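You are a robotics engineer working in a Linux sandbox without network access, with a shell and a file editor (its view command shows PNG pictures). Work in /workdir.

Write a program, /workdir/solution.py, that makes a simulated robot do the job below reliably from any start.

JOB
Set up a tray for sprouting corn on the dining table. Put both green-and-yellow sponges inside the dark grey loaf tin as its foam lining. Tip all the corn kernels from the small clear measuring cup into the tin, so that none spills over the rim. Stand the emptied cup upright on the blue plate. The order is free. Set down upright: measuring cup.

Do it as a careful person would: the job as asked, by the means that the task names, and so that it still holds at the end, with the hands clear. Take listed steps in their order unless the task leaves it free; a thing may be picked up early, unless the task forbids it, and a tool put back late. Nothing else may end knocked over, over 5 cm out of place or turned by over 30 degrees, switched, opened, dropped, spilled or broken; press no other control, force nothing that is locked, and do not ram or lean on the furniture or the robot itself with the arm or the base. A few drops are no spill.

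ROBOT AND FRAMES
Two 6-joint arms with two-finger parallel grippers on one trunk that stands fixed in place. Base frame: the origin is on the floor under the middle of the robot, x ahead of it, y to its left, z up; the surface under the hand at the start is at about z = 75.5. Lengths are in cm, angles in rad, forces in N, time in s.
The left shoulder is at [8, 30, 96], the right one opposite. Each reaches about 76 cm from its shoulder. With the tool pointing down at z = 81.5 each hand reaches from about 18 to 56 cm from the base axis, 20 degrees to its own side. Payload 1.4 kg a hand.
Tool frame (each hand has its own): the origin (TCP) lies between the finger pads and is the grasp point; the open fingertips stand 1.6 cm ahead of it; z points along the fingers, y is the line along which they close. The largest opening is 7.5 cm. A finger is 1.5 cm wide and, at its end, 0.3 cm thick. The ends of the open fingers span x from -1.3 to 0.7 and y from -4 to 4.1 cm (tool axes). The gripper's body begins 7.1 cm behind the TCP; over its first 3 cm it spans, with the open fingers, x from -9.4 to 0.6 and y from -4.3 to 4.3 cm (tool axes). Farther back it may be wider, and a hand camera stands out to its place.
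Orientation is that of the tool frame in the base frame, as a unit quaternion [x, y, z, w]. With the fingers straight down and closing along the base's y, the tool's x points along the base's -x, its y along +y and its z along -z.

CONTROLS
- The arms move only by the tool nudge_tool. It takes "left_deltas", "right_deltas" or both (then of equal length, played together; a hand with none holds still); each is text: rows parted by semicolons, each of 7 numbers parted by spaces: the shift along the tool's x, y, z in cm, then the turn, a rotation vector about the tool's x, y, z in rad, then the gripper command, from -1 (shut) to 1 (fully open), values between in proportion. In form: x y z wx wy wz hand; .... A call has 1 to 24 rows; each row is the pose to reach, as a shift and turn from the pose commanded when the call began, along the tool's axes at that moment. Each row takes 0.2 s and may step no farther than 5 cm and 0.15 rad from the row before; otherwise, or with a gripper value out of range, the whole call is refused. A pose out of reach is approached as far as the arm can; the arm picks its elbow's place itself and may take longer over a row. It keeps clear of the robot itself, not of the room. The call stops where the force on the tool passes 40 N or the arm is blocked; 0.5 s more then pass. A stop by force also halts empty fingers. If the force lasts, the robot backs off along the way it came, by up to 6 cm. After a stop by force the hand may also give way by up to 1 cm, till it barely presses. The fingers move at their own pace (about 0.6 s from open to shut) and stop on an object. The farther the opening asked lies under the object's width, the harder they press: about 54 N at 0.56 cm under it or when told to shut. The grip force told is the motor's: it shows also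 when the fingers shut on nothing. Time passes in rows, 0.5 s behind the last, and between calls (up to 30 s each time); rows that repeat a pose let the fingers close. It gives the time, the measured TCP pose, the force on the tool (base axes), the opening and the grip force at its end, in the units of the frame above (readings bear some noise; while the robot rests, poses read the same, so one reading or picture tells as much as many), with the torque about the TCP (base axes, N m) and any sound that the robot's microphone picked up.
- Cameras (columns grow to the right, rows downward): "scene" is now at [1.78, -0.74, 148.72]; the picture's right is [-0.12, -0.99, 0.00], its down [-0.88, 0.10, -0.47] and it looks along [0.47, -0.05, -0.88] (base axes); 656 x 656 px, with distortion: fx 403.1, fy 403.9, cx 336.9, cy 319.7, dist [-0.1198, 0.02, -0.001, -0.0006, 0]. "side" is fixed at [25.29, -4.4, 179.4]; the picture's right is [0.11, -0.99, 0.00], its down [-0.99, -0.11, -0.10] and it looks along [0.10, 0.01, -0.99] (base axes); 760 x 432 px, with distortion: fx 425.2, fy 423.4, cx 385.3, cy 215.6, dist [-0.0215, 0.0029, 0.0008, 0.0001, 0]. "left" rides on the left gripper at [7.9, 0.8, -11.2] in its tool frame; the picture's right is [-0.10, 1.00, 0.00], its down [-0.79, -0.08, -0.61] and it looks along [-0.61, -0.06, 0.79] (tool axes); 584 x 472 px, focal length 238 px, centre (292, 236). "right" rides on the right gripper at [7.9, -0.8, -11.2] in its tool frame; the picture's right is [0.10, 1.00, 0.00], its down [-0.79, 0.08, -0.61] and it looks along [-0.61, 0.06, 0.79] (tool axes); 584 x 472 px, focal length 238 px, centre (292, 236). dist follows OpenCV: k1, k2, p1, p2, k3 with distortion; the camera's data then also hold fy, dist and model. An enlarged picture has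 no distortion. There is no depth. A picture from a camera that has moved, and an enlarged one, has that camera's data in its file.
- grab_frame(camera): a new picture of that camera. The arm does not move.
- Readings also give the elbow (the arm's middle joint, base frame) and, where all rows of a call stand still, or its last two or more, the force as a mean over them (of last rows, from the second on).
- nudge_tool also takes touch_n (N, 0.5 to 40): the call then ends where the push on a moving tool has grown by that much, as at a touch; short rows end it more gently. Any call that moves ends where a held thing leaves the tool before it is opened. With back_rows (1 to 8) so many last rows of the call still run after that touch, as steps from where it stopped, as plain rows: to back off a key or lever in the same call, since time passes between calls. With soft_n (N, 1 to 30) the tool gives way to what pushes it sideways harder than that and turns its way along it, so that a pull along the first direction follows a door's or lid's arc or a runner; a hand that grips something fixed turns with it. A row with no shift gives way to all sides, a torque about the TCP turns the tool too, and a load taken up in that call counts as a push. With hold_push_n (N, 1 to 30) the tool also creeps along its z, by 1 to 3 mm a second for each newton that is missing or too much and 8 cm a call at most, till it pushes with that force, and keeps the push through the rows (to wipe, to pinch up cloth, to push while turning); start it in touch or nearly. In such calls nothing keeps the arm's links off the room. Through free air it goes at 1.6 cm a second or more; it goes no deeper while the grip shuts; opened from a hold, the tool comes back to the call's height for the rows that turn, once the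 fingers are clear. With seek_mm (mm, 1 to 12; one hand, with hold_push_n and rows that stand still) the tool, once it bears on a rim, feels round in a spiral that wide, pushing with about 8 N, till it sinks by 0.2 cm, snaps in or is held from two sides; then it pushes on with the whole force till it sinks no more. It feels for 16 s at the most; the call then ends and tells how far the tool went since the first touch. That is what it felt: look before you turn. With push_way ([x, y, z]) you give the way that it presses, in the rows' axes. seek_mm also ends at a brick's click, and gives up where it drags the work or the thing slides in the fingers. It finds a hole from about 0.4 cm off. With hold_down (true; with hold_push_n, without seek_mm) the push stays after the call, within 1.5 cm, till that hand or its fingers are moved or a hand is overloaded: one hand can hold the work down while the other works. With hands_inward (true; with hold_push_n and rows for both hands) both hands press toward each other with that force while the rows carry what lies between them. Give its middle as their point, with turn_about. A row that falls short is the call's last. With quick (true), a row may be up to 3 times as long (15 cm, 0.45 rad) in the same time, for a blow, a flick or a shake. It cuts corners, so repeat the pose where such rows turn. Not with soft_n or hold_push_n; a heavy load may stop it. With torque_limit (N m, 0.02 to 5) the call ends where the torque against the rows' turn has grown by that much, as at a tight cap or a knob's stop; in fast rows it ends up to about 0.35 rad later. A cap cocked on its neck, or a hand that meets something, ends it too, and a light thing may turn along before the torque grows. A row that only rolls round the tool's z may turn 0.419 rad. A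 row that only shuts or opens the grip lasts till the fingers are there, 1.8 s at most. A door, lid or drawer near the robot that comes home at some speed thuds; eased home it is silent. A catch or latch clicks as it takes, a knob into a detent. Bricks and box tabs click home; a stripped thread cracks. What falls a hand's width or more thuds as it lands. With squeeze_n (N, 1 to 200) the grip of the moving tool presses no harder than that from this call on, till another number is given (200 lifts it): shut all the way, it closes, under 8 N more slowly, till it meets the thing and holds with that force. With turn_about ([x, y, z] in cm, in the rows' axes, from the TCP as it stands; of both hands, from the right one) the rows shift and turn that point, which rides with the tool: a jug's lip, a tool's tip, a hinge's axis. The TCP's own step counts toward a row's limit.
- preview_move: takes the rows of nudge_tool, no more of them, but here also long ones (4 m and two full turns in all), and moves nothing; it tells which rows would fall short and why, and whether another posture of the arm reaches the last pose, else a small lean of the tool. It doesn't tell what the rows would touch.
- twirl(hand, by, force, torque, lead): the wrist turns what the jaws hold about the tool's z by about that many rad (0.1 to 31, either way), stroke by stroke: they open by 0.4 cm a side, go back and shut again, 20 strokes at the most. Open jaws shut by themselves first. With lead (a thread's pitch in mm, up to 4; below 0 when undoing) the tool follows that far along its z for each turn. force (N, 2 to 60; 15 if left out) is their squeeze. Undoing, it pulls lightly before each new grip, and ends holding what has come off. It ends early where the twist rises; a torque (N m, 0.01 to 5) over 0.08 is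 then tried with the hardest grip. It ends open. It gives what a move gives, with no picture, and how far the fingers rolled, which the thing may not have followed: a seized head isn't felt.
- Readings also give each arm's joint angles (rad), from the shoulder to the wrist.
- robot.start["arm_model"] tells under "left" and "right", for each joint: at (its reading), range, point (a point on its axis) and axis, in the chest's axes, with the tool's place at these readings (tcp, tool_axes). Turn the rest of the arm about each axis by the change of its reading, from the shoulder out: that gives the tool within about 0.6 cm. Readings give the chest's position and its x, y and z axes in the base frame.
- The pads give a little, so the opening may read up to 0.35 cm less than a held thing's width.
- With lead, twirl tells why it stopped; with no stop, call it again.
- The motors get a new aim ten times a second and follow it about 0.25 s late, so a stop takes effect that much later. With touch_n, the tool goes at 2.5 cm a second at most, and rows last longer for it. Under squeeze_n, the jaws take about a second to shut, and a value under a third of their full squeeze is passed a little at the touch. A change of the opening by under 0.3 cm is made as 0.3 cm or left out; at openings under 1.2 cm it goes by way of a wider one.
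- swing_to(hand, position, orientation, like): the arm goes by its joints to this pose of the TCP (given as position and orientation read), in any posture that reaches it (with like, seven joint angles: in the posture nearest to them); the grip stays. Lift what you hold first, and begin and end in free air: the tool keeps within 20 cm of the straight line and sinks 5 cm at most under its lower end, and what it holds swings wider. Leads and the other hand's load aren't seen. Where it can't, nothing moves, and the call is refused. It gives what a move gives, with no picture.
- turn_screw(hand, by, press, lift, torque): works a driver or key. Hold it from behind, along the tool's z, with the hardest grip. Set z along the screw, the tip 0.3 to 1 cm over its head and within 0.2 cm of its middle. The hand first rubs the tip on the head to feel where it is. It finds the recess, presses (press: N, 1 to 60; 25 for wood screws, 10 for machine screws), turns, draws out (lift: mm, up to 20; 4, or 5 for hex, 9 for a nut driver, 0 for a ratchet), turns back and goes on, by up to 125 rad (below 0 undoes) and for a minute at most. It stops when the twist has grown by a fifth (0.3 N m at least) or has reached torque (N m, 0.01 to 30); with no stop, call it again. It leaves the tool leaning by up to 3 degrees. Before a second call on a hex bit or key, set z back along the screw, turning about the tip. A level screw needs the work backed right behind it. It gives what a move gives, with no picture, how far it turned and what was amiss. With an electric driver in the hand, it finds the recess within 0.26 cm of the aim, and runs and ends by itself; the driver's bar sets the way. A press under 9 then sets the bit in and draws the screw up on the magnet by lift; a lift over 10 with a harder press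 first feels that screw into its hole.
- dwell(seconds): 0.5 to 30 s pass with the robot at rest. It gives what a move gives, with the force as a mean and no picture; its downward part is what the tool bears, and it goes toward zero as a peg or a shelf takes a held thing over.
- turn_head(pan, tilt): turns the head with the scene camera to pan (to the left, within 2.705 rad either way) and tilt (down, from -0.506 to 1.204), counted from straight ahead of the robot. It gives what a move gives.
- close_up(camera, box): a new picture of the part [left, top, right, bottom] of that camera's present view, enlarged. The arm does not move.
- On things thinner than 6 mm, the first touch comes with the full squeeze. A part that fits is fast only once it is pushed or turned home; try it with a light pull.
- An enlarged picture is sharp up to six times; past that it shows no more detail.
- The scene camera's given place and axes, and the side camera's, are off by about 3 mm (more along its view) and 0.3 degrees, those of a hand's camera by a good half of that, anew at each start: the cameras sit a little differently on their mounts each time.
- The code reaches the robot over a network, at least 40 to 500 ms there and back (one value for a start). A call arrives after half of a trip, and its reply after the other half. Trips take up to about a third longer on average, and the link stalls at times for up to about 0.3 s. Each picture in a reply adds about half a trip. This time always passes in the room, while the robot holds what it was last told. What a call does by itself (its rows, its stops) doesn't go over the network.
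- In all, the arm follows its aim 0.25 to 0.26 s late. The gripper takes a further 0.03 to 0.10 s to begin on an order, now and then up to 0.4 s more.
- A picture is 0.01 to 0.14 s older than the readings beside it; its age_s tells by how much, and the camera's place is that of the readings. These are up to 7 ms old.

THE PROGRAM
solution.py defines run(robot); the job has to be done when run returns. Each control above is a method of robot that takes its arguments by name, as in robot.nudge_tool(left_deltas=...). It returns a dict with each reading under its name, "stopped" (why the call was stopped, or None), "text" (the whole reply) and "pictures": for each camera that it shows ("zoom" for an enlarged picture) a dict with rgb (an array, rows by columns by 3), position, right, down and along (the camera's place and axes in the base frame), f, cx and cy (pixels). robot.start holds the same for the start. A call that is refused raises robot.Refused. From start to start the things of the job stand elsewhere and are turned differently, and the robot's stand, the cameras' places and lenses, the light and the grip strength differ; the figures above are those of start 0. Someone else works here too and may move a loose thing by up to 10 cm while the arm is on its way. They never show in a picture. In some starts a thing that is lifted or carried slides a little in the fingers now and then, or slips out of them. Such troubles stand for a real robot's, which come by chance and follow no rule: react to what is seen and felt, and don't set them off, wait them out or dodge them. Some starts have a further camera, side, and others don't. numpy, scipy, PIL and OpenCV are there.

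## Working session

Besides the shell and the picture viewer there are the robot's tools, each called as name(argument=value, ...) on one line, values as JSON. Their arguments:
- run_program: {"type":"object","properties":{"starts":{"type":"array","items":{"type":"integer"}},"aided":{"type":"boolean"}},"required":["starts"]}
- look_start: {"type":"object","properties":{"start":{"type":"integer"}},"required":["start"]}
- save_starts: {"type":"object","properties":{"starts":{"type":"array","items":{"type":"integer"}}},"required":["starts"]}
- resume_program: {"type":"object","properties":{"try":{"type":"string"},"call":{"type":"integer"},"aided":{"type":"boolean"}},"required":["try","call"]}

Start 0 reads:
time: 0.0
left_position: [39.76, 30.09, 88.54]
left_orientation: [0.0, 1.0, -0.004, 0.001]
left_ft_force: [-0.2, 0.1, 0.9]
left_ft_torque: [0.0, -0.03, 0.0]
left_gripper_width: 7.5
left_gripper_force: 0.2
left_joint angles: [-0.005, 0.468, 0.0, 1.625, 1.047, 1.564, -0.005]
left_elbow: [19.91, 30.12, 119.59]
right_position: [39.83, -30.31, 88.45]
right_orientation: [0.001, 1.0, -0.003, 0.002]
right_ft_force: [-0.4, 0.1, -0.4]
right_ft_torque: [0.02, -0.01, 0.0]
right_gripper_width: 7.5
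right_gripper_force: 0.0
right_joint angles: [-0.005, 0.468, 0.0, 1.627, 1.042, 1.578, -0.003]
right_elbow: [19.9, -30.09, 119.6]
chest position: [-0.02, 0.01, 96.0]
chest axes: [[1.0, 0.0, 0.0], [0.0, 1.0, 0.0], [0.0, 0.0, 1.0]]
head pan, tilt: [-0.115, 1.084]
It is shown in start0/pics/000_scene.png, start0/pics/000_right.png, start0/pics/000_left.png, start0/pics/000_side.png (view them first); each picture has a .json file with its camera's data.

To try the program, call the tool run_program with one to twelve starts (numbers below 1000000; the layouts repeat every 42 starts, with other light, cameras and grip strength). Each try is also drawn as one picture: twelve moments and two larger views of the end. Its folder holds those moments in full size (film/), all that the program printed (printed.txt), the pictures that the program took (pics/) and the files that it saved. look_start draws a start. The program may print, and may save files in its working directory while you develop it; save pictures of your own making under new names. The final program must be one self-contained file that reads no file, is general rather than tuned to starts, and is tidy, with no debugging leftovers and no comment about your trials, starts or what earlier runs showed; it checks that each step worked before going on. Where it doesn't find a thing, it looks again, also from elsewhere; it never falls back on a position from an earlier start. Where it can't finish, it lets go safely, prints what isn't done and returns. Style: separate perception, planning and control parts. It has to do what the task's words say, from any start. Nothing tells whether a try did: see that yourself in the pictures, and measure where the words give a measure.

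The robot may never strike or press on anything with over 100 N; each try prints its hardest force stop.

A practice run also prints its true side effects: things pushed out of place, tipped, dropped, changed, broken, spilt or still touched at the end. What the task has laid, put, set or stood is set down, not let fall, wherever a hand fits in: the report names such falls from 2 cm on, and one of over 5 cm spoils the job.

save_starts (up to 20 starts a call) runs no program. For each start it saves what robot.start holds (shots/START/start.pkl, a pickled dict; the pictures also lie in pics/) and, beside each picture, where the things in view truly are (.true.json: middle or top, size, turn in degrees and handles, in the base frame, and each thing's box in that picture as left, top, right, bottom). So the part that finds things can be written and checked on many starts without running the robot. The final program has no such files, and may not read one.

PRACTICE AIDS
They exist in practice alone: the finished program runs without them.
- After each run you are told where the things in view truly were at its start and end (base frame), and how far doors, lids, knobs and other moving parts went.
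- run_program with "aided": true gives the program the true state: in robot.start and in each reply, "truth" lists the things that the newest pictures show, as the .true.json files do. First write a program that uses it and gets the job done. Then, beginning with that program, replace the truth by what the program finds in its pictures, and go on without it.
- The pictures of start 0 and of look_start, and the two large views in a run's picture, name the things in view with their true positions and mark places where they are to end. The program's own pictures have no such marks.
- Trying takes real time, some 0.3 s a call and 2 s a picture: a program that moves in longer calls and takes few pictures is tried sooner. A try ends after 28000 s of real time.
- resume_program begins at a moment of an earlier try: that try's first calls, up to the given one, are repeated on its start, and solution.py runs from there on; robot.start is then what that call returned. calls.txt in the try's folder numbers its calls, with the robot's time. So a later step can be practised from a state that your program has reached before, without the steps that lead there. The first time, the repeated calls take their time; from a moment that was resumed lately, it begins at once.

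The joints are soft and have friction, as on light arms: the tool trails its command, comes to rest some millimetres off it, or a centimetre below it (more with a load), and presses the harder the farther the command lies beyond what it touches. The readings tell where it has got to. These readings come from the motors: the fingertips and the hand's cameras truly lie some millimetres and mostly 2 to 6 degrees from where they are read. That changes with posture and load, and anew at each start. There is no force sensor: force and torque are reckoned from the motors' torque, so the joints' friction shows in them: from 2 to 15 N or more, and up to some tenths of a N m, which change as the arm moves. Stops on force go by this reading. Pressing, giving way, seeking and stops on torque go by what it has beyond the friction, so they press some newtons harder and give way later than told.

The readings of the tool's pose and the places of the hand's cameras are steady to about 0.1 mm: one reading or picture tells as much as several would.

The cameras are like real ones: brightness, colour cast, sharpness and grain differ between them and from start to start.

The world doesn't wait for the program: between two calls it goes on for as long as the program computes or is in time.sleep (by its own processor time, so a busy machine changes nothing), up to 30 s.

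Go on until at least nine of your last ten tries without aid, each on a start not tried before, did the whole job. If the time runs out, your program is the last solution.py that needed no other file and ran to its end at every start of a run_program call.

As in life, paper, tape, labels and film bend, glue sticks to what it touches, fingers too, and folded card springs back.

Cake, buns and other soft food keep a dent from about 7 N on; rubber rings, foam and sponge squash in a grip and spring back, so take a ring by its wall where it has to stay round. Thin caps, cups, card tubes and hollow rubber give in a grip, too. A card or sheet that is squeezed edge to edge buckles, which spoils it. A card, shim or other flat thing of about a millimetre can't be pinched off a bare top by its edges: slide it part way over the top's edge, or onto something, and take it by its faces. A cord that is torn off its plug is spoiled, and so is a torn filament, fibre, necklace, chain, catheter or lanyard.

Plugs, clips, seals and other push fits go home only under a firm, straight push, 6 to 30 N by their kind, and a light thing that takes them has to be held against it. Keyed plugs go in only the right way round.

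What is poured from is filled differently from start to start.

```bash
cd /workdir; ls -laR . | head -50; nproc; free -g; python3 -c "import cv2, numpy, scipy; print(cv2.__version__, numpy.__version__, scipy.__version__)"; pip list 2>/dev/null
```

```text
.:
total 16
drwxr-xr-x  4 agent agent 4096 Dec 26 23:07 .
drwxr-xr-x 22 root  root  4096 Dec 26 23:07 ..
drwxr-xr-x  2 agent agent 4096 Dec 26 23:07 pics
drwxr-xr-x  3 agent agent 4096 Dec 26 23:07 start0

./pics:
total 8
drwxr-xr-x 2 agent agent 4096 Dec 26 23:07 .
drwxr-xr-x 4 agent agent 4096 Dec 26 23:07 ..

./start0:
total 12
drwxr-xr-x 3 agent agent 4096 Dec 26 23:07 .
drwxr-xr-x 4 agent agent 4096 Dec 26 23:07 ..
drwxr-xr-x 2 agent agent 4096 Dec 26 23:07 pics

./start0/pics:
total 1748
drwxr-xr-x 2 agent agent   4096 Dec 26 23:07 .
drwxr-xr-x 3 agent agent   4096 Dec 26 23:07 ..
-rw-r--r-- 1 agent agent    194 Jan  1  1970 000_left.json
-rw-r--r-- 1 agent agent 368922 Jan  1  1970 000_left.png
-rw-r--r-- 1 agent agent    197 Jan  1  1970 000_right.json
-rw-r--r-- 1 agent agent 322136 Jan  1  1970 000_right.png
-rw-r--r-- 1 agent agent    273 Jan  1  1970 000_scene.json
-rw-r--r-- 1 agent agent 614870 Jan  1  1970 000_scene.png
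-rw-r--r-- 1 agent agent    270 Jan  1  1970 000_side.json
-rw-r--r-- 1 agent agent 450111 Jan  1  1970 000_side.png
2
               total        used        free      shared  buff/cache   available
Mem:               3           0           3           0           0           3
Swap:              0           0           0
4.12.0 2.3.5 1.16.1
```

View /workdir/start0/pics/000_scene.png

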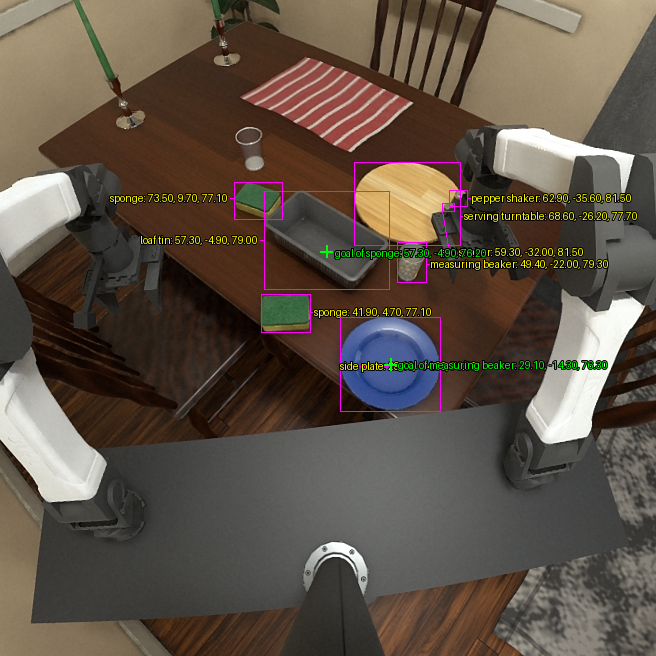

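View /workdir/start0/pics/000_right.png

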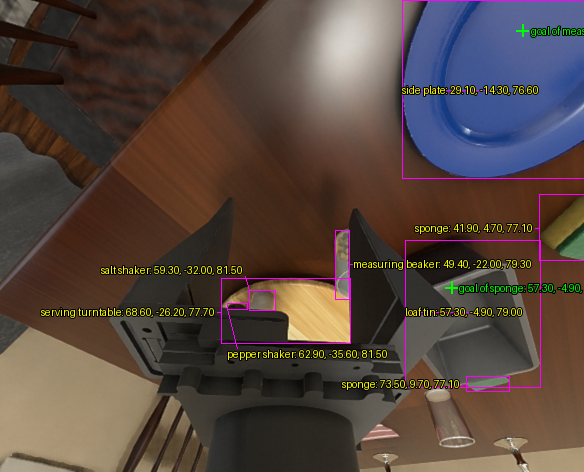

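View /workdir/start0/pics/000_left.png

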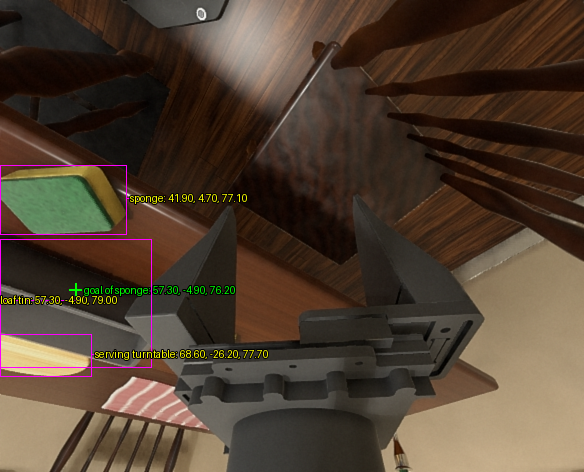

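View /workdir/start0/pics/000_side.png

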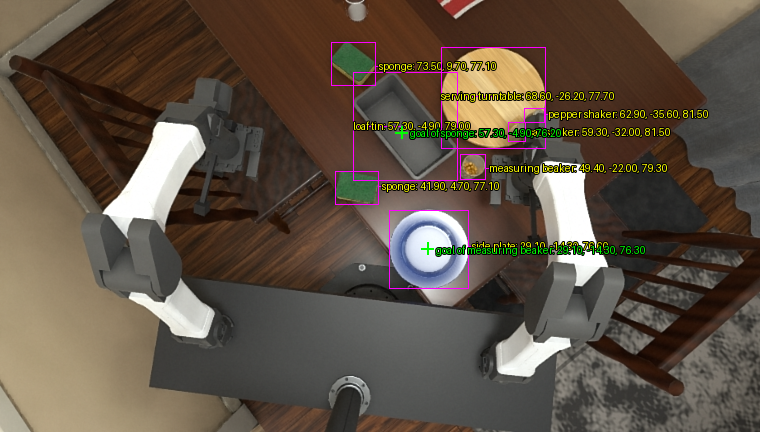

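save_starts(starts=[0,1,2,3,4,5,6,7,8,9,10,11,12,13,14,15,16,17,18,19])

```text
shots/0: start.pkl, pics/000_scene.true.json, pics/000_right.true.json, pics/000_left.true.json, pics/000_side.true.json
shots/1: start.pkl, pics/000_scene.true.json, pics/000_right.true.json, pics/000_left.true.json, pics/000_side.true.json
shots/2: start.pkl, pics/000_scene.true.json, pics/000_right.true.json, pics/000_left.true.json, pics/000_side.true.json
shots/3: start.pkl, pics/000_scene.true.json, pics/000_right.true.json, pics/000_left.true.json, pics/000_side.true.json
shots/4: start.pkl, pics/000_scene.true.json, pics/000_right.true.json, pics/000_left.true.json, pics/000_side.true.json
shots/5: start.pkl, pics/000_scene.true.json, pics/000_right.true.json, pics/000_left.true.json, pics/000_side.true.json
shots/6: start.pkl, pics/000_scene.true.json, pics/000_right.true.json, pics/000_left.true.json, pics/000_side.true.json
shots/7: start.pkl, pics/000_scene.true.json, pics/000_right.true.json, pics/000_left.true.json, pics/000_side.true.json
shots/8: start.pkl, pics/000_scene.true.json, pics/000_right.true.json, pics/000_left.true.json, pics/000_side.true.json
shots/9: start.pkl, pics/000_scene.true.json, pics/000_right.true.json, pics/000_left.true.json, pics/000_side.true.json
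shots/10: start.pkl, pics/000_scene.true.json, pics/000_right.true.json, pics/000_left.true.json, pics/000_side.true.json
shots/11: start.pkl, pics/000_scene.true.json, pics/000_right.true.json, pics/000_left.true.json, pics/000_side.true.json
shots/12: start.pkl, pics/000_scene.true.json, pics/000_right.true.json, pics/000_left.true.json, pics/000_side.true.json
shots/13: start.pkl, pics/000_scene.true.json, pics/000_right.true.json, pics/000_left.true.json, pics/000_side.true.json
shots/14: start.pkl, pics/000_scene.true.json, pics/000_right.true.json, pics/000_left.true.json, pics/000_side.true.json
shots/15: start.pkl, pics/000_scene.true.json, pics/000_right.true.json, pics/000_left.true.json, pics/000_side.true.json
shots/16: start.pkl, pics/000_scene.true.json, pics/000_right.true.json, pics/000_left.true.json, pics/000_side.true.json
shots/17: start.pkl, pics/000_scene.true.json, pics/000_right.true.json, pics/000_left.true.json, pics/000_side.true.json
shots/18: start.pkl, pics/000_scene.true.json, pics/000_right.true.json, pics/000_left.true.json, pics/000_side.true.json
shots/19: start.pkl, pics/000_scene.true.json, pics/000_right.true.json, pics/000_left.true.json, pics/000_side.true.json
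```

```bash
cd /workdir; for f in start0/pics/*.json; do echo $f; cat $f; echo; done; ls -R shots | head -40
```

```text
start0/pics/000_left.json
{"position": [31.79, 30.89, 99.7], "right": [0.0974, 0.9952, -0.0058], "down": [0.7866, -0.0734, 0.6131], "along": [0.6097, -0.0644, -0.79], "f": 238.5, "cx": 292.0, "cy": 236.0, "age_s": 0.019}
start0/pics/000_right.json
{"position": [31.87, -30.96, 99.58], "right": [-0.0954, 0.9954, -0.0067], "down": [0.7852, 0.0795, 0.6141], "along": [0.6118, 0.0534, -0.7892], "f": 238.5, "cx": 292.0, "cy": 236.0, "age_s": 0.022}
start0/pics/000_scene.json
{"position": [1.78, -0.74, 148.72], "right": [-0.1151, -0.9933, 0.0], "down": [-0.8776, 0.1017, -0.4685], "along": [0.4654, -0.0539, -0.8834], "f": 403.1, "cx": 336.9, "cy": 319.7, "fy": 403.9, "dist": [-0.1198, 0.02, -0.001, -0.0006, 0], "model": "radial", "age_s": 0.043}
start0/pics/000_side.json
{"position": [25.29, -4.4, 179.4], "right": [0.1149, -0.9934, 0.0], "down": [-0.988, -0.1142, -0.1041], "along": [0.1035, 0.012, -0.9946], "f": 425.2, "cx": 385.3, "cy": 215.6, "fy": 423.4, "dist": [-0.0215, 0.0029, 0.0008, 0.0001, 0], "model": "radial", "age_s": 0.018}
shots:
0
1
10
11
12
13
14
15
16
17
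18
19
2
3
4
5
6
7
8
9

shots/0:
pics
start.pkl

shots/0/pics:
000_left.json
000_left.png
000_left.true.json
000_right.json
000_right.png
000_right.true.json
000_scene.json
000_scene.png
000_scene.true.json
000_side.json
000_side.png
000_side.true.json
```

save_starts(starts=[20,21,22,23,24,25,26,27,28,29,30,31])

```text
shots/20: start.pkl, pics/000_scene.true.json, pics/000_right.true.json, pics/000_left.true.json, pics/000_side.true.json
shots/21: start.pkl, pics/000_scene.true.json, pics/000_right.true.json, pics/000_left.true.json, pics/000_side.true.json
shots/22: start.pkl, pics/000_scene.true.json, pics/000_right.true.json, pics/000_left.true.json, pics/000_side.true.json
shots/23: start.pkl, pics/000_scene.true.json, pics/000_right.true.json, pics/000_left.true.json, pics/000_side.true.json
shots/24: start.pkl, pics/000_scene.true.json, pics/000_right.true.json, pics/000_left.true.json, pics/000_side.true.json
shots/25: start.pkl, pics/000_scene.true.json, pics/000_right.true.json, pics/000_left.true.json, pics/000_side.true.json
shots/26: start.pkl, pics/000_scene.true.json, pics/000_right.true.json, pics/000_left.true.json, pics/000_side.true.json
shots/27: start.pkl, pics/000_scene.true.json, pics/000_right.true.json, pics/000_left.true.json, pics/000_side.true.json
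shots/28: start.pkl, pics/000_scene.true.json, pics/000_right.true.json, pics/000_left.true.json, pics/000_side.true.json
shots/29: start.pkl, pics/000_scene.true.json, pics/000_right.true.json, pics/000_left.true.json, pics/000_side.true.json
shots/30: start.pkl, pics/000_scene.true.json, pics/000_right.true.json, pics/000_left.true.json, pics/000_side.true.json
shots/31: start.pkl, pics/000_scene.true.json, pics/000_right.true.json, pics/000_left.true.json, pics/000_side.true.json
```

```bash
cd /workdir; cat shots/0/pics/000_scene.true.json; echo; python3 -c "
import pickle
d=pickle.load(open('shots/0/start.pkl','rb'))
for k,v in d.items():
    if k=='pictures':
        for c,p in v.items(): print(c,{a:(b if a!='rgb' else b.shape) for a,b in p.items()})
    else: print(k,':',v)
"
```

```text
{"time_s": 0.0, "things": [{"name": "sponge", "centre": [41.9, 4.7, 77.1], "corners": [[44.7, 0.1, 75.8], [45.2, 9.0, 75.8], [39.2, 9.4, 78.4], [38.7, 0.4, 78.4]], "top_z": 78.7, "box": [261, 294, 310, 332]}, {"name": "loaf tin", "centre": [57.3, -4.9, 79.0], "size": [25.0, 13.0, 7.0], "yaw": -135.0, "tilt": 0, "foot_top_z": [75.5, 82.5], "box": [264, 191, 389, 289]}, {"name": "sponge", "centre": [73.5, 9.7, 77.1], "corners": [[73.7, 4.3, 75.8], [78.4, 11.9, 75.8], [73.3, 15.1, 75.8], [68.6, 7.5, 77.2]], "top_z": 78.7, "box": [234, 182, 282, 219]}, {"name": "measuring beaker", "centre": [49.4, -22.0, 79.3], "size": [5.2, 4.9, 7.5], "yaw": 39.0, "tilt": 0, "foot_top_z": [75.5, 83.0], "box": [397, 242, 426, 282]}, {"name": "side plate", "centre": [29.1, -14.3, 76.6], "size": [19.0, 19.0, 2.2], "yaw": 34.0, "tilt": 0, "foot_top_z": [75.5, 77.7], "box": [340, 317, 440, 411]}, {"name": "salt shaker", "centre": [59.3, -32.0, 81.5], "size": [3.4, 3.4, 6.5], "yaw": -135.0, "tilt": 0, "foot_top_z":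 [78.3, 84.8], "box": [442, 203, 454, 211]}, {"name": "pepper shaker", "centre": [62.9, -35.6, 81.5], "size": [3.4, 3.4, 6.5], "yaw": -135.0, "tilt": 0, "foot_top_z": [78.3, 84.8], "box": [449, 190, 467, 206]}, {"name": "serving turntable", "centre": [68.6, -26.2, 77.7], "moves": "turns", "axis": [0.0, 0.0, 1.0], "pivot": [68.6, -26.2, 77.1], "now": -0.0, "shut_open": [0.0, 360.0], "box": [354, 162, 460, 245]}]}
stopped : None
text : time: 0.0
left_position: [39.76, 30.09, 88.54]
left_orientation: [0.0, 1.0, -0.004, 0.001]
left_ft_force: [-0.2, 0.1, 0.9]
left_ft_torque: [0.0, -0.03, 0.0]
left_gripper_width: 7.5
left_gripper_force: 0.2
left_joint angles: [-0.005, 0.468, 0.0, 1.625, 1.047, 1.564, -0.005]
left_elbow: [19.91, 30.12, 119.59]
right_position: [39.83, -30.31, 88.45]
right_orientation: [0.001, 1.0, -0.003, 0.002]
right_ft_force: [-0.4, 0.1, -0.4]
right_ft_torque: [0.02, -0.01, 0.0]
right_gripper_width: 7.5
right_gripper_force: 0.0
right_joint angles: [-0.005, 0.468, 0.0, 1.627, 1.042, 1.578, -0.003]
right_elbow: [19.9, -30.09, 119.6]
chest position: [-0.02, 0.01, 96.0]
chest axes: [[1.0, 0.0, 0.0], [0.0, 1.0, 0.0], [0.0, 0.0, 1.0]]
head pan, tilt: [-0.115, 1.084]
time : 0.0
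left_position : [39.76, 30.09, 88.54]
left_orientation : [0.0, 1.0, -0.004, 0.001]
left_ft_force : [-0.2, 0.1, 0.9]
left_ft_torque : [0.0, -0.03, 0.0]
left_gripper_width : 7.5
left_gripper_force : 0.2
left_joint angles : [-0.005, 0.468, 0.0, 1.625, 1.047, 1.564, -0.005]
left_elbow : [19.91, 30.12, 119.59]
right_position : [39.83, -30.31, 88.45]
right_orientation : [0.001, 1.0, -0.003, 0.002]
right_ft_force : [-0.4, 0.1, -0.4]
right_ft_torque : [0.02, -0.01, 0.0]
right_gripper_width : 7.5
right_gripper_force : 0.0
right_joint angles : [-0.005, 0.468, 0.0, 1.627, 1.042, 1.578, -0.003]
right_elbow : [19.9, -30.09, 119.6]
chest position : [-0.02, 0.01, 96.0]
chest axes : [[1.0, 0.0, 0.0], [0.0, 1.0, 0.0], [0.0, 0.0, 1.0]]
head pan, tilt : [-0.115, 1.084]
scene {'position': array([  1.78,  -0.74, 148.72]), 'right': array([-0.1151, -0.9933,  0.    ]), 'down': array([-0.8776,  0.1017, -0.4685]), 'along': array([ 0.4654, -0.0539, -0.8834]), 'f': 403.1, 'cx': 336.9, 'cy': 319.7, 'fy': 403.9, 'dist': array([-0.1198,  0.02  , -0.001 , -0.0006,  0.    ]), 'model': 'radial', 'age_s': 0.043, 'rgb': (656, 656, 3)}
right {'position': array([ 31.87, -30.96,  99.58]), 'right': array([-0.0954,  0.9954, -0.0067]), 'down': array([0.7852, 0.0795, 0.6141]), 'along': array([ 0.6118,  0.0534, -0.7892]), 'f': 238.5, 'cx': 292.0, 'cy': 236.0, 'age_s': 0.022, 'rgb': (472, 584, 3)}
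left {'position': array([31.79, 30.89, 99.7 ]), 'right': array([ 0.0974,  0.9952, -0.0058]), 'down': array([ 0.7866, -0.0734,  0.6131]), 'along': array([ 0.6097, -0.0644, -0.79  ]), 'f': 238.5, 'cx': 292.0, 'cy': 236.0, 'age_s': 0.019, 'rgb': (472, 584, 3)}
side {'position': array([ 25.29,  -4.4 , 179.4 ]), 'right': array([ 0.1149, -0.9934,  0.    ]), 'down': array([-0.988 , -0.1142, -0.1041]), 'along': array([ 0.1035,  0.012 , -0.9946]), 'f': 425.2, 'cx': 385.3, 'cy': 215.6, 'fy': 423.4, 'dist': array([-0.0215,  0.0029,  0.0008,  0.0001,  0.    ]), 'model': 'radial', 'age_s': 0.018, 'rgb': (432, 760, 3)}
arm_model : {'left': {'at': [-0.00506, 0.46688, 0.0, 1.62577, 1.0472, 1.56469, -0.00436], 'range': [[-2.58309, 3.01942], [-1.53589, 2.05949], [0.0, 0.0], [0.03491, 3.05433], [-1.53589, 1.53589], [0.03491, 3.10669], [-2.05949, 2.05949]], 'point': [[6.0, 30.0, -4.09], [8.0, 30.01, 0.0], [8.0, 30.01, 0.0], [19.88, 30.07, 23.57], [44.11, 30.19, 16.56], [48.08, 30.22, 9.17], [44.13, 30.17, 5.63]], 'axis': [[0.0, 0.0, -1.0], [-0.0051, 1.0, 0.0], [0.0, 0.0, 0.0], [-0.0051, 1.0, 0.0], [-0.0051, 1.0, 0.0], [1.0, 0.0051, 0.0017], [-0.0018, 0.0061, 1.0]], 'slides': [False, False, False, False, False, False, False], 'tcp': [39.76, 30.09, -7.47], 'tool_axes': [[-1.0, -0.0007, -0.0018], [-0.0007, 1.0, -0.0061], [0.0018, -0.0061, -1.0]]}, 'right': {'at': [-0.00524, 0.46775, 0.0, 1.62734, 1.04231, 1.57778, -0.00401], 'range': [[-2.58309, 3.01942], [-1.53589, 2.05949], [0.0, 0.0], [0.03491, 3.05433], [-1.53589, 1.53589], [0.03491, 3.10669], [-2.05949, 2.05949]], 'point': [[6.0, -30.0, -4.09], [8.0, -30.01, 0.0], [8.0, -30.01, 0.0], [19.9, -30.07, 23.56], [44.12, -30.2, 16.5], [48.1, -30.22, 9.11], [44.16, -30.23, 5.57]], 'axis': [[0.0, 0.0, 1.0], [0.0053, 1.0, 0.0], [0.0, 0.0, 0.0], [0.0053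, 1.0, 0.0], [0.0053, 1.0, 0.0], [-1.0, 0.0053, -0.0043], [0.0043, -0.0069, -1.0]], 'slides': [False, False, False, False, False, False, False], 'tcp': [39.82, -30.31, -7.55], 'tool_axes': [[-1.0, 0.0013, -0.0043], [0.0014, 1.0, -0.0069], [0.0043, -0.0069, -1.0]]}}
```

save_starts(starts=[32,33,34,35,36,37,38,39,40,41])

```text
shots/32: start.pkl, pics/000_scene.true.json, pics/000_right.true.json, pics/000_left.true.json, pics/000_side.true.json
shots/33: start.pkl, pics/000_scene.true.json, pics/000_right.true.json, pics/000_left.true.json, pics/000_side.true.json
shots/34: start.pkl, pics/000_scene.true.json, pics/000_right.true.json, pics/000_left.true.json, pics/000_side.true.json
shots/35: start.pkl, pics/000_scene.true.json, pics/000_right.true.json, pics/000_left.true.json, pics/000_side.true.json
shots/36: start.pkl, pics/000_scene.true.json, pics/000_right.true.json, pics/000_left.true.json, pics/000_side.true.json
shots/37: start.pkl, pics/000_scene.true.json, pics/000_right.true.json, pics/000_left.true.json, pics/000_side.true.json
shots/38: start.pkl, pics/000_scene.true.json, pics/000_right.true.json, pics/000_left.true.json, pics/000_side.true.json
shots/39: start.pkl, pics/000_scene.true.json, pics/000_right.true.json, pics/000_left.true.json, pics/000_side.true.json
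shots/40: start.pkl, pics/000_scene.true.json, pics/000_right.true.json, pics/000_left.true.json, pics/000_side.true.json
shots/41: start.pkl, pics/000_scene.true.json, pics/000_right.true.json, pics/000_left.true.json, pics/000_side.true.json
```

```bash
cd /workdir; mkdir -p dev; cat > dev/mont.py <<'E'
import pickle,sys,numpy as np,cv2
def load(s): return pickle.load(open(f'/workdir/shots/{s}/start.pkl','rb'))
def mont(ims,cols,size=None):
    if size: ims=[cv2.resize(i,size,interpolation=cv2.INTER_AREA) for i in ims]
    h=max(i.shape[0] for i in ims); w=max(i.shape[1] for i in ims)
    rows=(len(ims)+cols-1)//cols
    o=np.zeros((rows*h,cols*w,3),np.uint8)
    for k,i in enumerate(ims): o[k//cols*h:k//cols*h+i.shape[0],k%cols*w:k%cols*w+i.shape[1]]=i
    return o
if __name__=='__main__':
    cam=sys.argv[1]; ss=[int(a) for a in sys.argv[3:]]
    ims=[]
    for s in ss:
        d=load(s); 
        if cam not in d: continue
        im=d[cam]['rgb'][:,:,::-1].copy()
        if cam=='scene': im=im[:460]
        cv2.putText(im,str(s),(5,25),0,0.9,(0,255,255),2); ims.append(im)
    cv2.imwrite(sys.argv[2],mont(ims,3))
E
python3 dev/mont.py scene /tmp/a.png 1 2 3 4 5 6 7 8 9; python3 dev/mont.py scene /tmp/b.png 10 11 12 13 14 15 16 17 18
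```

```text
Traceback (most recent call last):
  File "/workdir/dev/mont.py", line 19, in <module>
    cv2.imwrite(sys.argv[2],mont(ims,3))
                            ~~~~^^^^^^^
  File "/workdir/dev/mont.py", line 5, in mont
    h=max(i.shape[0] for i in ims); w=max(i.shape[1] for i in ims)
ValueError: max() iterable argument is empty
Traceback (most recent call last):
  File "/workdir/dev/mont.py", line 19, in <module>
    cv2.imwrite(sys.argv[2],mont(ims,3))
                            ~~~~^^^^^^^
  File "/workdir/dev/mont.py", line 5, in mont
    h=max(i.shape[0] for i in ims); w=max(i.shape[1] for i in ims)
ValueError: max() iterable argument is empty
```

```bash
cd /workdir; sed -i "s/d=load(s); /d=load(s)['pictures']/" dev/mont.py
python3 dev/mont.py scene /tmp/a.png 1 2 3 4 5 6 7 8 9; python3 dev/mont.py scene /tmp/b.png 10 11 12 13 14 15 16 17 18; 
cat > dev/tab.py <<'E'
import json,pickle,glob,numpy as np
from mont import load
for s in range(42):
    d=load(s)
    th={}
    for f in sorted(glob.glob(f'/workdir/shots/{s}/pics/*.true.json')):
        for t in json.load(open(f))['things']:
            th[(t['name'],tuple(t['centre']))]=t
    o=[]
    for (n,c),t in sorted(th.items()):
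        if n in('salt shaker','pepper shaker'): continue
        o.append(f"{n.split()[-1]}({c[0]:.0f},{c[1]:.0f}"+(f",{t['yaw']:.0f}" if n=='loaf tin' else '')+')')
    print(s,'side' in d['pictures'],d['pictures']['scene']['rgb'].shape[:2],d['head pan, tilt'],' '.join(o))
E
cd dev; python3 tab.py
```

```text
0 True (656, 656) [-0.115, 1.084] tin(57,-5,-135) beaker(49,-22) turntable(69,-26) plate(29,-14) sponge(42,5) sponge(74,10)
1 True (656, 656) [-0.241, 1.089] tin(57,-5,-135) beaker(47,-21) turntable(69,-26) plate(27,-13) sponge(42,3) sponge(78,17)
2 True (656, 656) [0.436, 0.942] tin(49,37,-90) beaker(53,19) turntable(72,30) plate(36,10) sponge(34,40) sponge(47,60)
3 True (656, 656) [-0.274, 0.995] tin(63,-10,-139) beaker(52,-26) turntable(72,-30) plate(34,-18) sponge(44,-4) sponge(75,7)
4 True (656, 656) [0.682, 1.089] glass(55,70) tin(48,36,-99) beaker(52,18) turntable(67,30) plate(32,11) sponge(28,29) sponge(58,59)
5 True (656, 656) [-0.487, 0.993] tin(57,-24,-180) beaker(40,-28) turntable(50,-47) plate(31,-12) sponge(58,-7) sponge(78,-29)
6 True (656, 656) [-0.143, 1.044] tin(57,2,-135) beaker(52,-16) turntable(69,-19) plate(29,-7) sponge(43,8) sponge(76,22)
7 True (656, 656) [0.361, 0.93] glass(55,70) tin(44,37,-90) beaker(54,18) turntable(67,30) plate(32,11) sponge(28,29) sponge(53,58)
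8 True (656, 656) [-0.188, 1.047] tin(57,-5,-135) beaker(51,-25) turntable(69,-26) plate(29,-15) sponge(44,1) sponge(73,12)
9 True (656, 656) [0.62, 1.136] tin(49,37,-90) beaker(53,19) turntable(72,30) plate(36,10) sponge(31,33) sponge(61,60)
10 True (656, 656) [-0.284, 1.016] tin(57,-5,-135) beaker(46,-21) turntable(69,-26) plate(30,-15) sponge(49,6) sponge(73,10)
11 True (656, 656) [0.654, 1.107] tin(44,42,-90) beaker(51,23) turntable(67,35) plate(30,15) sponge(26,45) sponge(48,62)
12 True (656, 656) [-0.157, 1.052] tin(57,-5,-135) beaker(48,-21) turntable(69,-26) plate(30,-16) sponge(46,6) sponge(77,15)
13 True (656, 656) [0.353, 1.161] glass(55,70) tin(44,37,-90) beaker(49,18) turntable(67,30) plate(31,10) sponge(31,40) sponge(54,60)
14 True (656, 656) [0.586, 1.011] tin(46,44,-87) beaker(50,23) turntable(67,35) plate(32,15) sponge(27,33) sponge(49,65)
15 True (656, 656) [0.101, 1.201] tin(55,-2,-141) beaker(48,-21) turntable(65,-23) plate(25,-10) sponge(35,3) sponge(69,14)
16 True (656, 656) [0.391, 1.068] glass(55,70) tin(44,37,-90) beaker(48,19) turntable(67,30) plate(31,11) sponge(28,34) sponge(48,61)
17 True (656, 656) [-0.243, 0.965] tin(61,-5,52) beaker(51,-25) turntable(69,-26) plate(30,-12) sponge(47,3) sponge(74,13)
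18 True (656, 656) [-0.262, 1.073] tin(67,-3,-134) beaker(51,-23) turntable(69,-26) plate(29,-14) sponge(46,6) sponge(80,17)
19 True (656, 656) [0.45, 1.023] tin(49,37,-90) beaker(56,20) turntable(72,30) plate(36,11) sponge(34,30) sponge(59,58)
20 True (656, 656) [0.473, 1.052] glass(55,70) tin(44,37,-90) beaker(52,18) turntable(67,30) plate(33,10) sponge(28,37) sponge(56,61)
21 True (656, 656) [-0.054, 0.955] tin(57,-5,-135) beaker(51,-24) turntable(69,-26) plate(30,-12) sponge(42,-0) sponge(74,5)
22 True (656, 656) [0.576, 0.864] tin(54,38,-94) beaker(58,19) turntable(72,30) plate(37,11) sponge(35,40) sponge(58,58)
23 True (656, 656) [-0.319, 1.119] tin(57,-5,-135) beaker(48,-21) turntable(69,-26) plate(30,-15) sponge(49,8) sponge(76,12)
24 True (656, 656) [-0.319, 0.983] tin(57,-24,-180) beaker(39,-32) turntable(50,-47) plate(31,-10) sponge(60,-9) sponge(79,-33)
25 True (656, 656) [-0.232, 1.051] tin(57,-24,-180) beaker(39,-34) turntable(50,-47) plate(31,-12) sponge(58,-6) sponge(76,-37)
26 True (656, 656) [-0.009, 1.117] tin(63,2,-141) beaker(47,-21) turntable(65,-23) plate(27,-10) sponge(40,10) sponge(74,19)
27 True (656, 656) [-0.279, 1.143] tin(57,-8,44) beaker(51,-27) turntable(69,-26) plate(31,-15) sponge(52,6) sponge(76,16)
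28 True (656, 656) [-0.206, 1.115] tin(57,-5,-135) beaker(46,-20) turntable(69,-26) plate(30,-15) sponge(42,5) sponge(74,6)
29 True (656, 656) [0.38, 1.005] tin(51,39,-82) beaker(56,19) turntable(72,30) plate(38,10) sponge(32,27) sponge(50,59)
30 True (656, 656) [0.351, 0.963] tin(51,38,-93) beaker(52,20) turntable(72,30) plate(36,10) sponge(32,39) sponge(48,64)
31 True (656, 656) [0.293, 1.173] glass(55,70) tin(46,35,-80) beaker(52,17) turntable(67,30) plate(32,11) sponge(28,29) sponge(57,59)
32 True (656, 656) [0.276, 1.011] tin(49,37,-90) beaker(57,18) turntable(72,30) plate(36,12) sponge(34,31) sponge(53,59)
33 True (656, 656) [-0.161, 1.182] tin(56,-5,-137) beaker(45,-18) turntable(65,-23) plate(27,-11) sponge(49,9) sponge(75,8)
34 True (656, 656) [-0.393, 1.035] tin(57,-24,-180) beaker(37,-32) turntable(50,-47) plate(33,-13) sponge(52,-11) sponge(78,-36)
35 True (656, 656) [0.485, 1.094] glass(55,70) tin(46,44,-78) beaker(50,20) turntable(67,30) plate(32,10) sponge(31,41) sponge(46,68)
36 True (656, 656) [-0.337, 0.981] tin(57,-24,-180) beaker(39,-32) turntable(50,-47) plate(29,-11) sponge(52,-7) sponge(70,-38)
37 True (656, 656) [0.67, 1.161] glass(55,70) tin(45,38,-90) beaker(49,20) turntable(67,30) plate(32,11) sponge(26,28) sponge(52,58)
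38 True (656, 656) [-0.316, 1.112] tin(57,-5,-135) beaker(47,-20) turntable(69,-26) plate(28,-15) sponge(50,10) sponge(70,9)
39 True (656, 656) [0.449, 1.056] tin(49,37,-90) beaker(55,19) turntable(72,30) plate(37,9) sponge(32,25) sponge(60,60)
40 True (656, 656) [-0.464, 1.025] tin(61,-8,-135) beaker(48,-21) turntable(72,-30) plate(32,-16) sponge(45,-2) sponge(78,4)
41 True (656, 656) [0.682, 1.051] glass(55,70) tin(48,36,85) beaker(49,19) turntable(67,30) plate(32,11) sponge(30,29) sponge(58,57)
```

View /tmp/a.png

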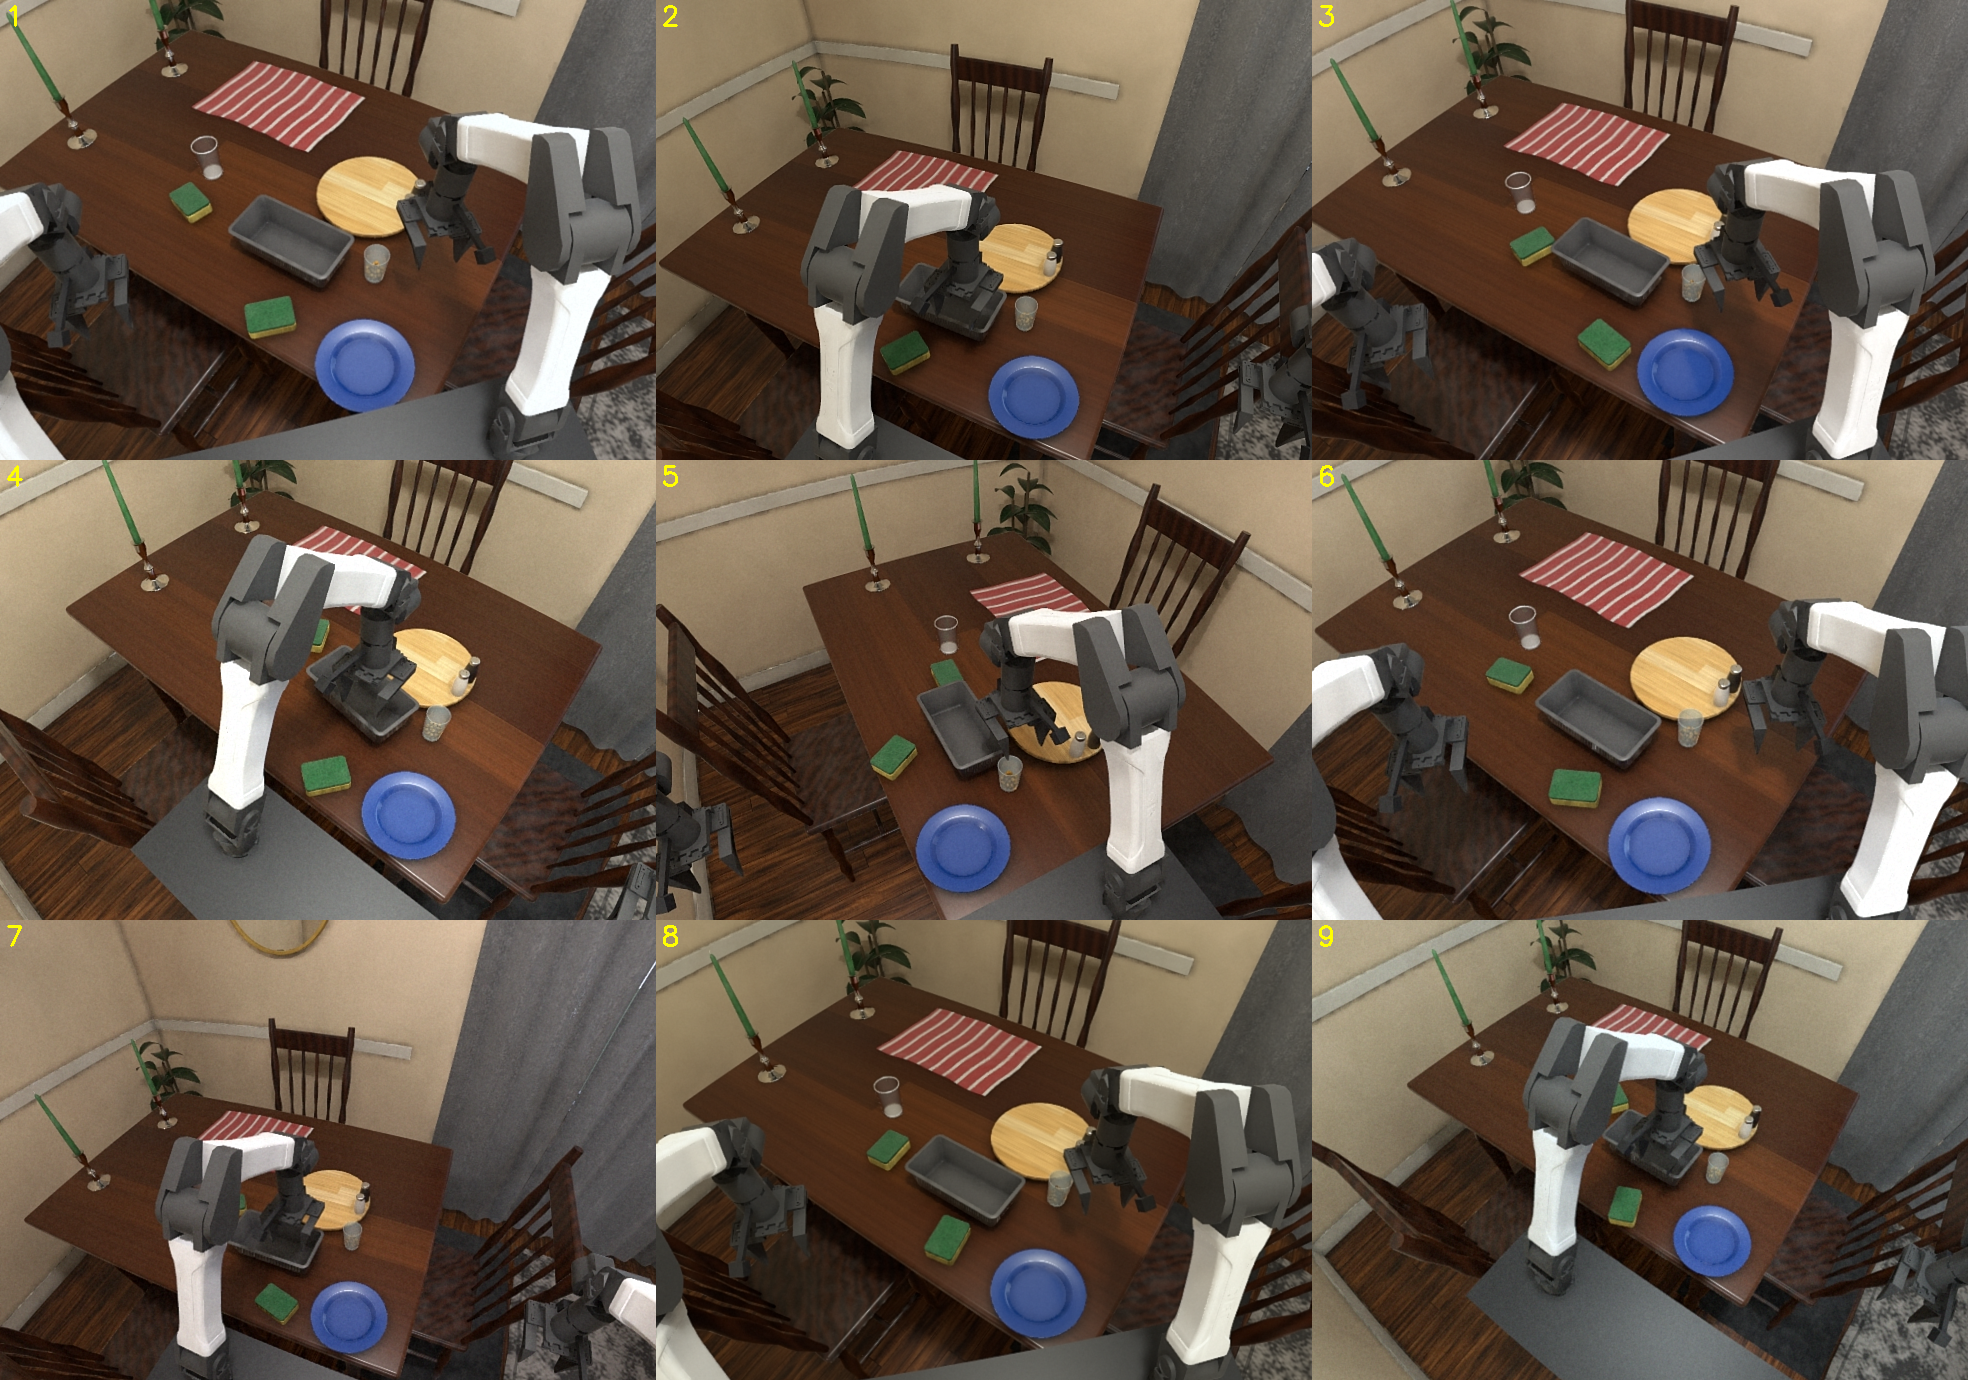

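```bash
cd /workdir/dev; cat > tab2.py <<'E'
import json,pickle,glob,numpy as np
from mont import load
def things(s):
    th={}
    for f in sorted(glob.glob(f'/workdir/shots/{s}/pics/*.true.json')):
        for t in json.load(open(f))['things']:
            th[(t['name'],tuple(t['centre']))]=t
    return [th[k] for k in sorted(th)]
def spyaw(t):
    c=np.array(t['corners'])[:,:2]
    e=[c[(i+1)%4]-c[i] for i in range(4)]
    e.sort(key=lambda v:-np.linalg.norm(v))
    return np.arctan2(e[0][1],e[0][0]),np.linalg.norm(e[0]),np.linalg.norm(e[3])
if __name__=='__main__':
  names=set()
  for s in range(42):
    o=[]
    for t in things(s):
        names.add((t['name'],tuple(t.get('size',()))))
        if t['name'] in('sponge','measuring beaker','loaf tin','side plate'):
            c=np.array(t['centre'])
            rs=[np.hypot(c[0]-6,c[1]-y) for y in(30,-30)]
            k=int(np.argmin(rs)); az=np.arctan2(c[1]-(30,-30)[k],c[0]-6)
            x=f"{t['name'].split()[-1][:3]} L{rs[0]:.0f} R{rs[1]:.0f}"
            if t['name']=='sponge':
                y,l,w=spyaw(t); x+=f" a{(np.degrees(y-az)+90)%180-90:.0f}"
            o.append(x)
    print(s,' | '.join(o))
  print(names)
E
python3 tab2.py
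```

```text
0 tin L62 R57 | bea L68 R44 | pla L50 R28 | spo L44 R50 a-58 | spo L70 R78 a75
1 tin L62 R57 | bea L65 R42 | pla L48 R27 | spo L45 R48 a-52 | spo L73 R85 a37
2 tin L44 R80 | bea L49 R68 | pla L36 R50 | spo L29 R75 a-52 | spo L51 R99 a48
3 tin L70 R60 | bea L73 R46 | pla L56 R30 | spo L51 R46 a-2 | spo L73 R78 a-49
4 tin L42 R78 | bea L48 R67 | pla L32 R49 | spo L22 R63 a-36 | spo L60 R103 a-2
5 tin L74 R51 | bea L67 R34 | pla L49 R31 | spo L64 R57 a-84 | spo L93 R72 a-6
6 tin L58 R61 | bea L66 R48 | pla L43 R33 | spo L43 R53 a-73 | spo L70 R87 a64
7 tin L39 R77 | bea L49 R67 | pla L32 R49 | spo L22 R63 a78 | spo L55 R100 a-86
8 tin L62 R57 | bea L71 R46 | pla L51 R28 | spo L48 R49 a3 | spo L69 R79 a-25
9 tin L44 R80 | bea L49 R68 | pla L36 R50 | spo L26 R68 a17 | spo L62 R105 a29
10 tin L62 R57 | bea L65 R41 | pla L51 R29 | spo L49 R56 a-38 | spo L70 R78 a-83
11 tin L40 R81 | bea L45 R70 | pla L28 R51 | spo L25 R77 a28 | spo L53 R101 a1
12 tin L62 R57 | bea L66 R43 | pla L52 R28 | spo L46 R53 a-11 | spo L73 R84 a-81
13 tin L39 R77 | bea L44 R65 | pla L32 R47 | spo L27 R74 a52 | spo L56 R102 a80
14 tin L43 R84 | bea L44 R69 | pla L30 R52 | spo L21 R67 a-72 | spo L55 R104 a-52
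15 tin L59 R57 | bea L66 R43 | pla L44 R27 | spo L39 R44 a88 | spo L65 R77 a13
16 tin L39 R77 | bea L43 R64 | pla L31 R48 | spo L23 R68 a-31 | spo L52 R101 a-48
17 tin L65 R60 | bea L71 R45 | pla L48 R30 | spo L49 R53 a71 | spo L70 R80 a81
18 tin L69 R66 | bea L69 R45 | pla L49 R28 | spo L46 R53 a-2 | spo L75 R87 a76
19 tin L44 R80 | bea L51 R71 | pla L35 R51 | spo L28 R66 a-51 | spo L60 R102 a29
20 tin L39 R77 | bea L47 R66 | pla L33 R48 | spo L23 R71 a1 | spo L59 R104 a-43
21 tin L62 R57 | bea L70 R46 | pla L49 R30 | spo L47 R47 a-85 | spo L72 R76 a-36
22 tin L48 R83 | bea L53 R72 | pla L36 R51 | spo L31 R76 a2 | spo L59 R102 a-65
23 tin L62 R57 | bea L67 R43 | pla L51 R28 | spo L48 R58 a-54 | spo L72 R81 a-24
24 tin L74 R51 | bea L70 R33 | pla L47 R32 | spo L67 R58 a13 | spo L96 R73 a-50
25 tin L74 R51 | bea L72 R33 | pla L49 R31 | spo L64 R57 a-89 | spo L97 R70 a79
26 tin L63 R65 | bea L65 R42 | pla L45 R29 | spo L40 R52 a-61 | spo L69 R84 a-47
27 tin L64 R56 | bea L73 R46 | pla L51 R29 | spo L52 R59 a-17 | spo L72 R84 a33
28 tin L62 R57 | bea L64 R41 | pla L51 R29 | spo L44 R51 a-56 | spo L72 R77 a-12
29 tin L46 R82 | bea L51 R70 | pla L37 R52 | spo L26 R62 a7 | spo L53 R100 a11
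30 tin L46 R82 | bea L47 R68 | pla L36 R50 | spo L27 R74 a49 | spo L54 R103 a54
31 tin L41 R77 | bea L48 R66 | pla L32 R49 | spo L22 R63 a30 | spo L59 R102 a-77
32 tin L44 R80 | bea L52 R70 | pla L35 R51 | spo L28 R67 a-62 | spo L55 R101 a18
33 tin L62 R56 | bea L62 R40 | pla L46 R28 | spo L48 R58 a-40 | spo L72 R78 a54
34 tin L74 R51 | bea L70 R31 | pla L51 R32 | spo L61 R50 a-35 | spo L97 R72 a77
35 tin L43 R84 | bea L45 R66 | pla L33 R48 | spo L27 R75 a34 | spo L55 R106 a60
36 tin L74 R51 | bea L70 R33 | pla L47 R30 | spo L59 R51 a37 | spo L93 R65 a-5
37 tin L40 R79 | bea L44 R66 | pla L32 R49 | spo L20 R61 a81 | spo L54 R99 a-76
38 tin L62 R57 | bea L65 R42 | pla L50 R27 | spo L48 R59 a-41 | spo L67 R75 a-42
39 tin L44 R80 | bea L50 R69 | pla L37 R50 | spo L27 R61 a36 | spo L62 R105 a6
40 tin L67 R59 | bea L66 R43 | pla L53 R29 | spo L50 R48 a-70 | spo L76 R79 a61
41 tin L42 R79 | bea L44 R65 | pla L32 R49 | spo L25 R64 a84 | spo L58 R101 a50
{('salt shaker', (3.4, 3.4, 6.5)), ('sponge', ()), ('pepper shaker', (3.4, 3.4, 6.5)), ('side plate', (19.0, 19.0, 2.2)), ('serving turntable', ()), ('juice glass', (6.6, 6.4, 9.0)), ('loaf tin', (25.0, 13.0, 7.0)), ('measuring beaker', (5.2, 4.9, 7.5))}
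```

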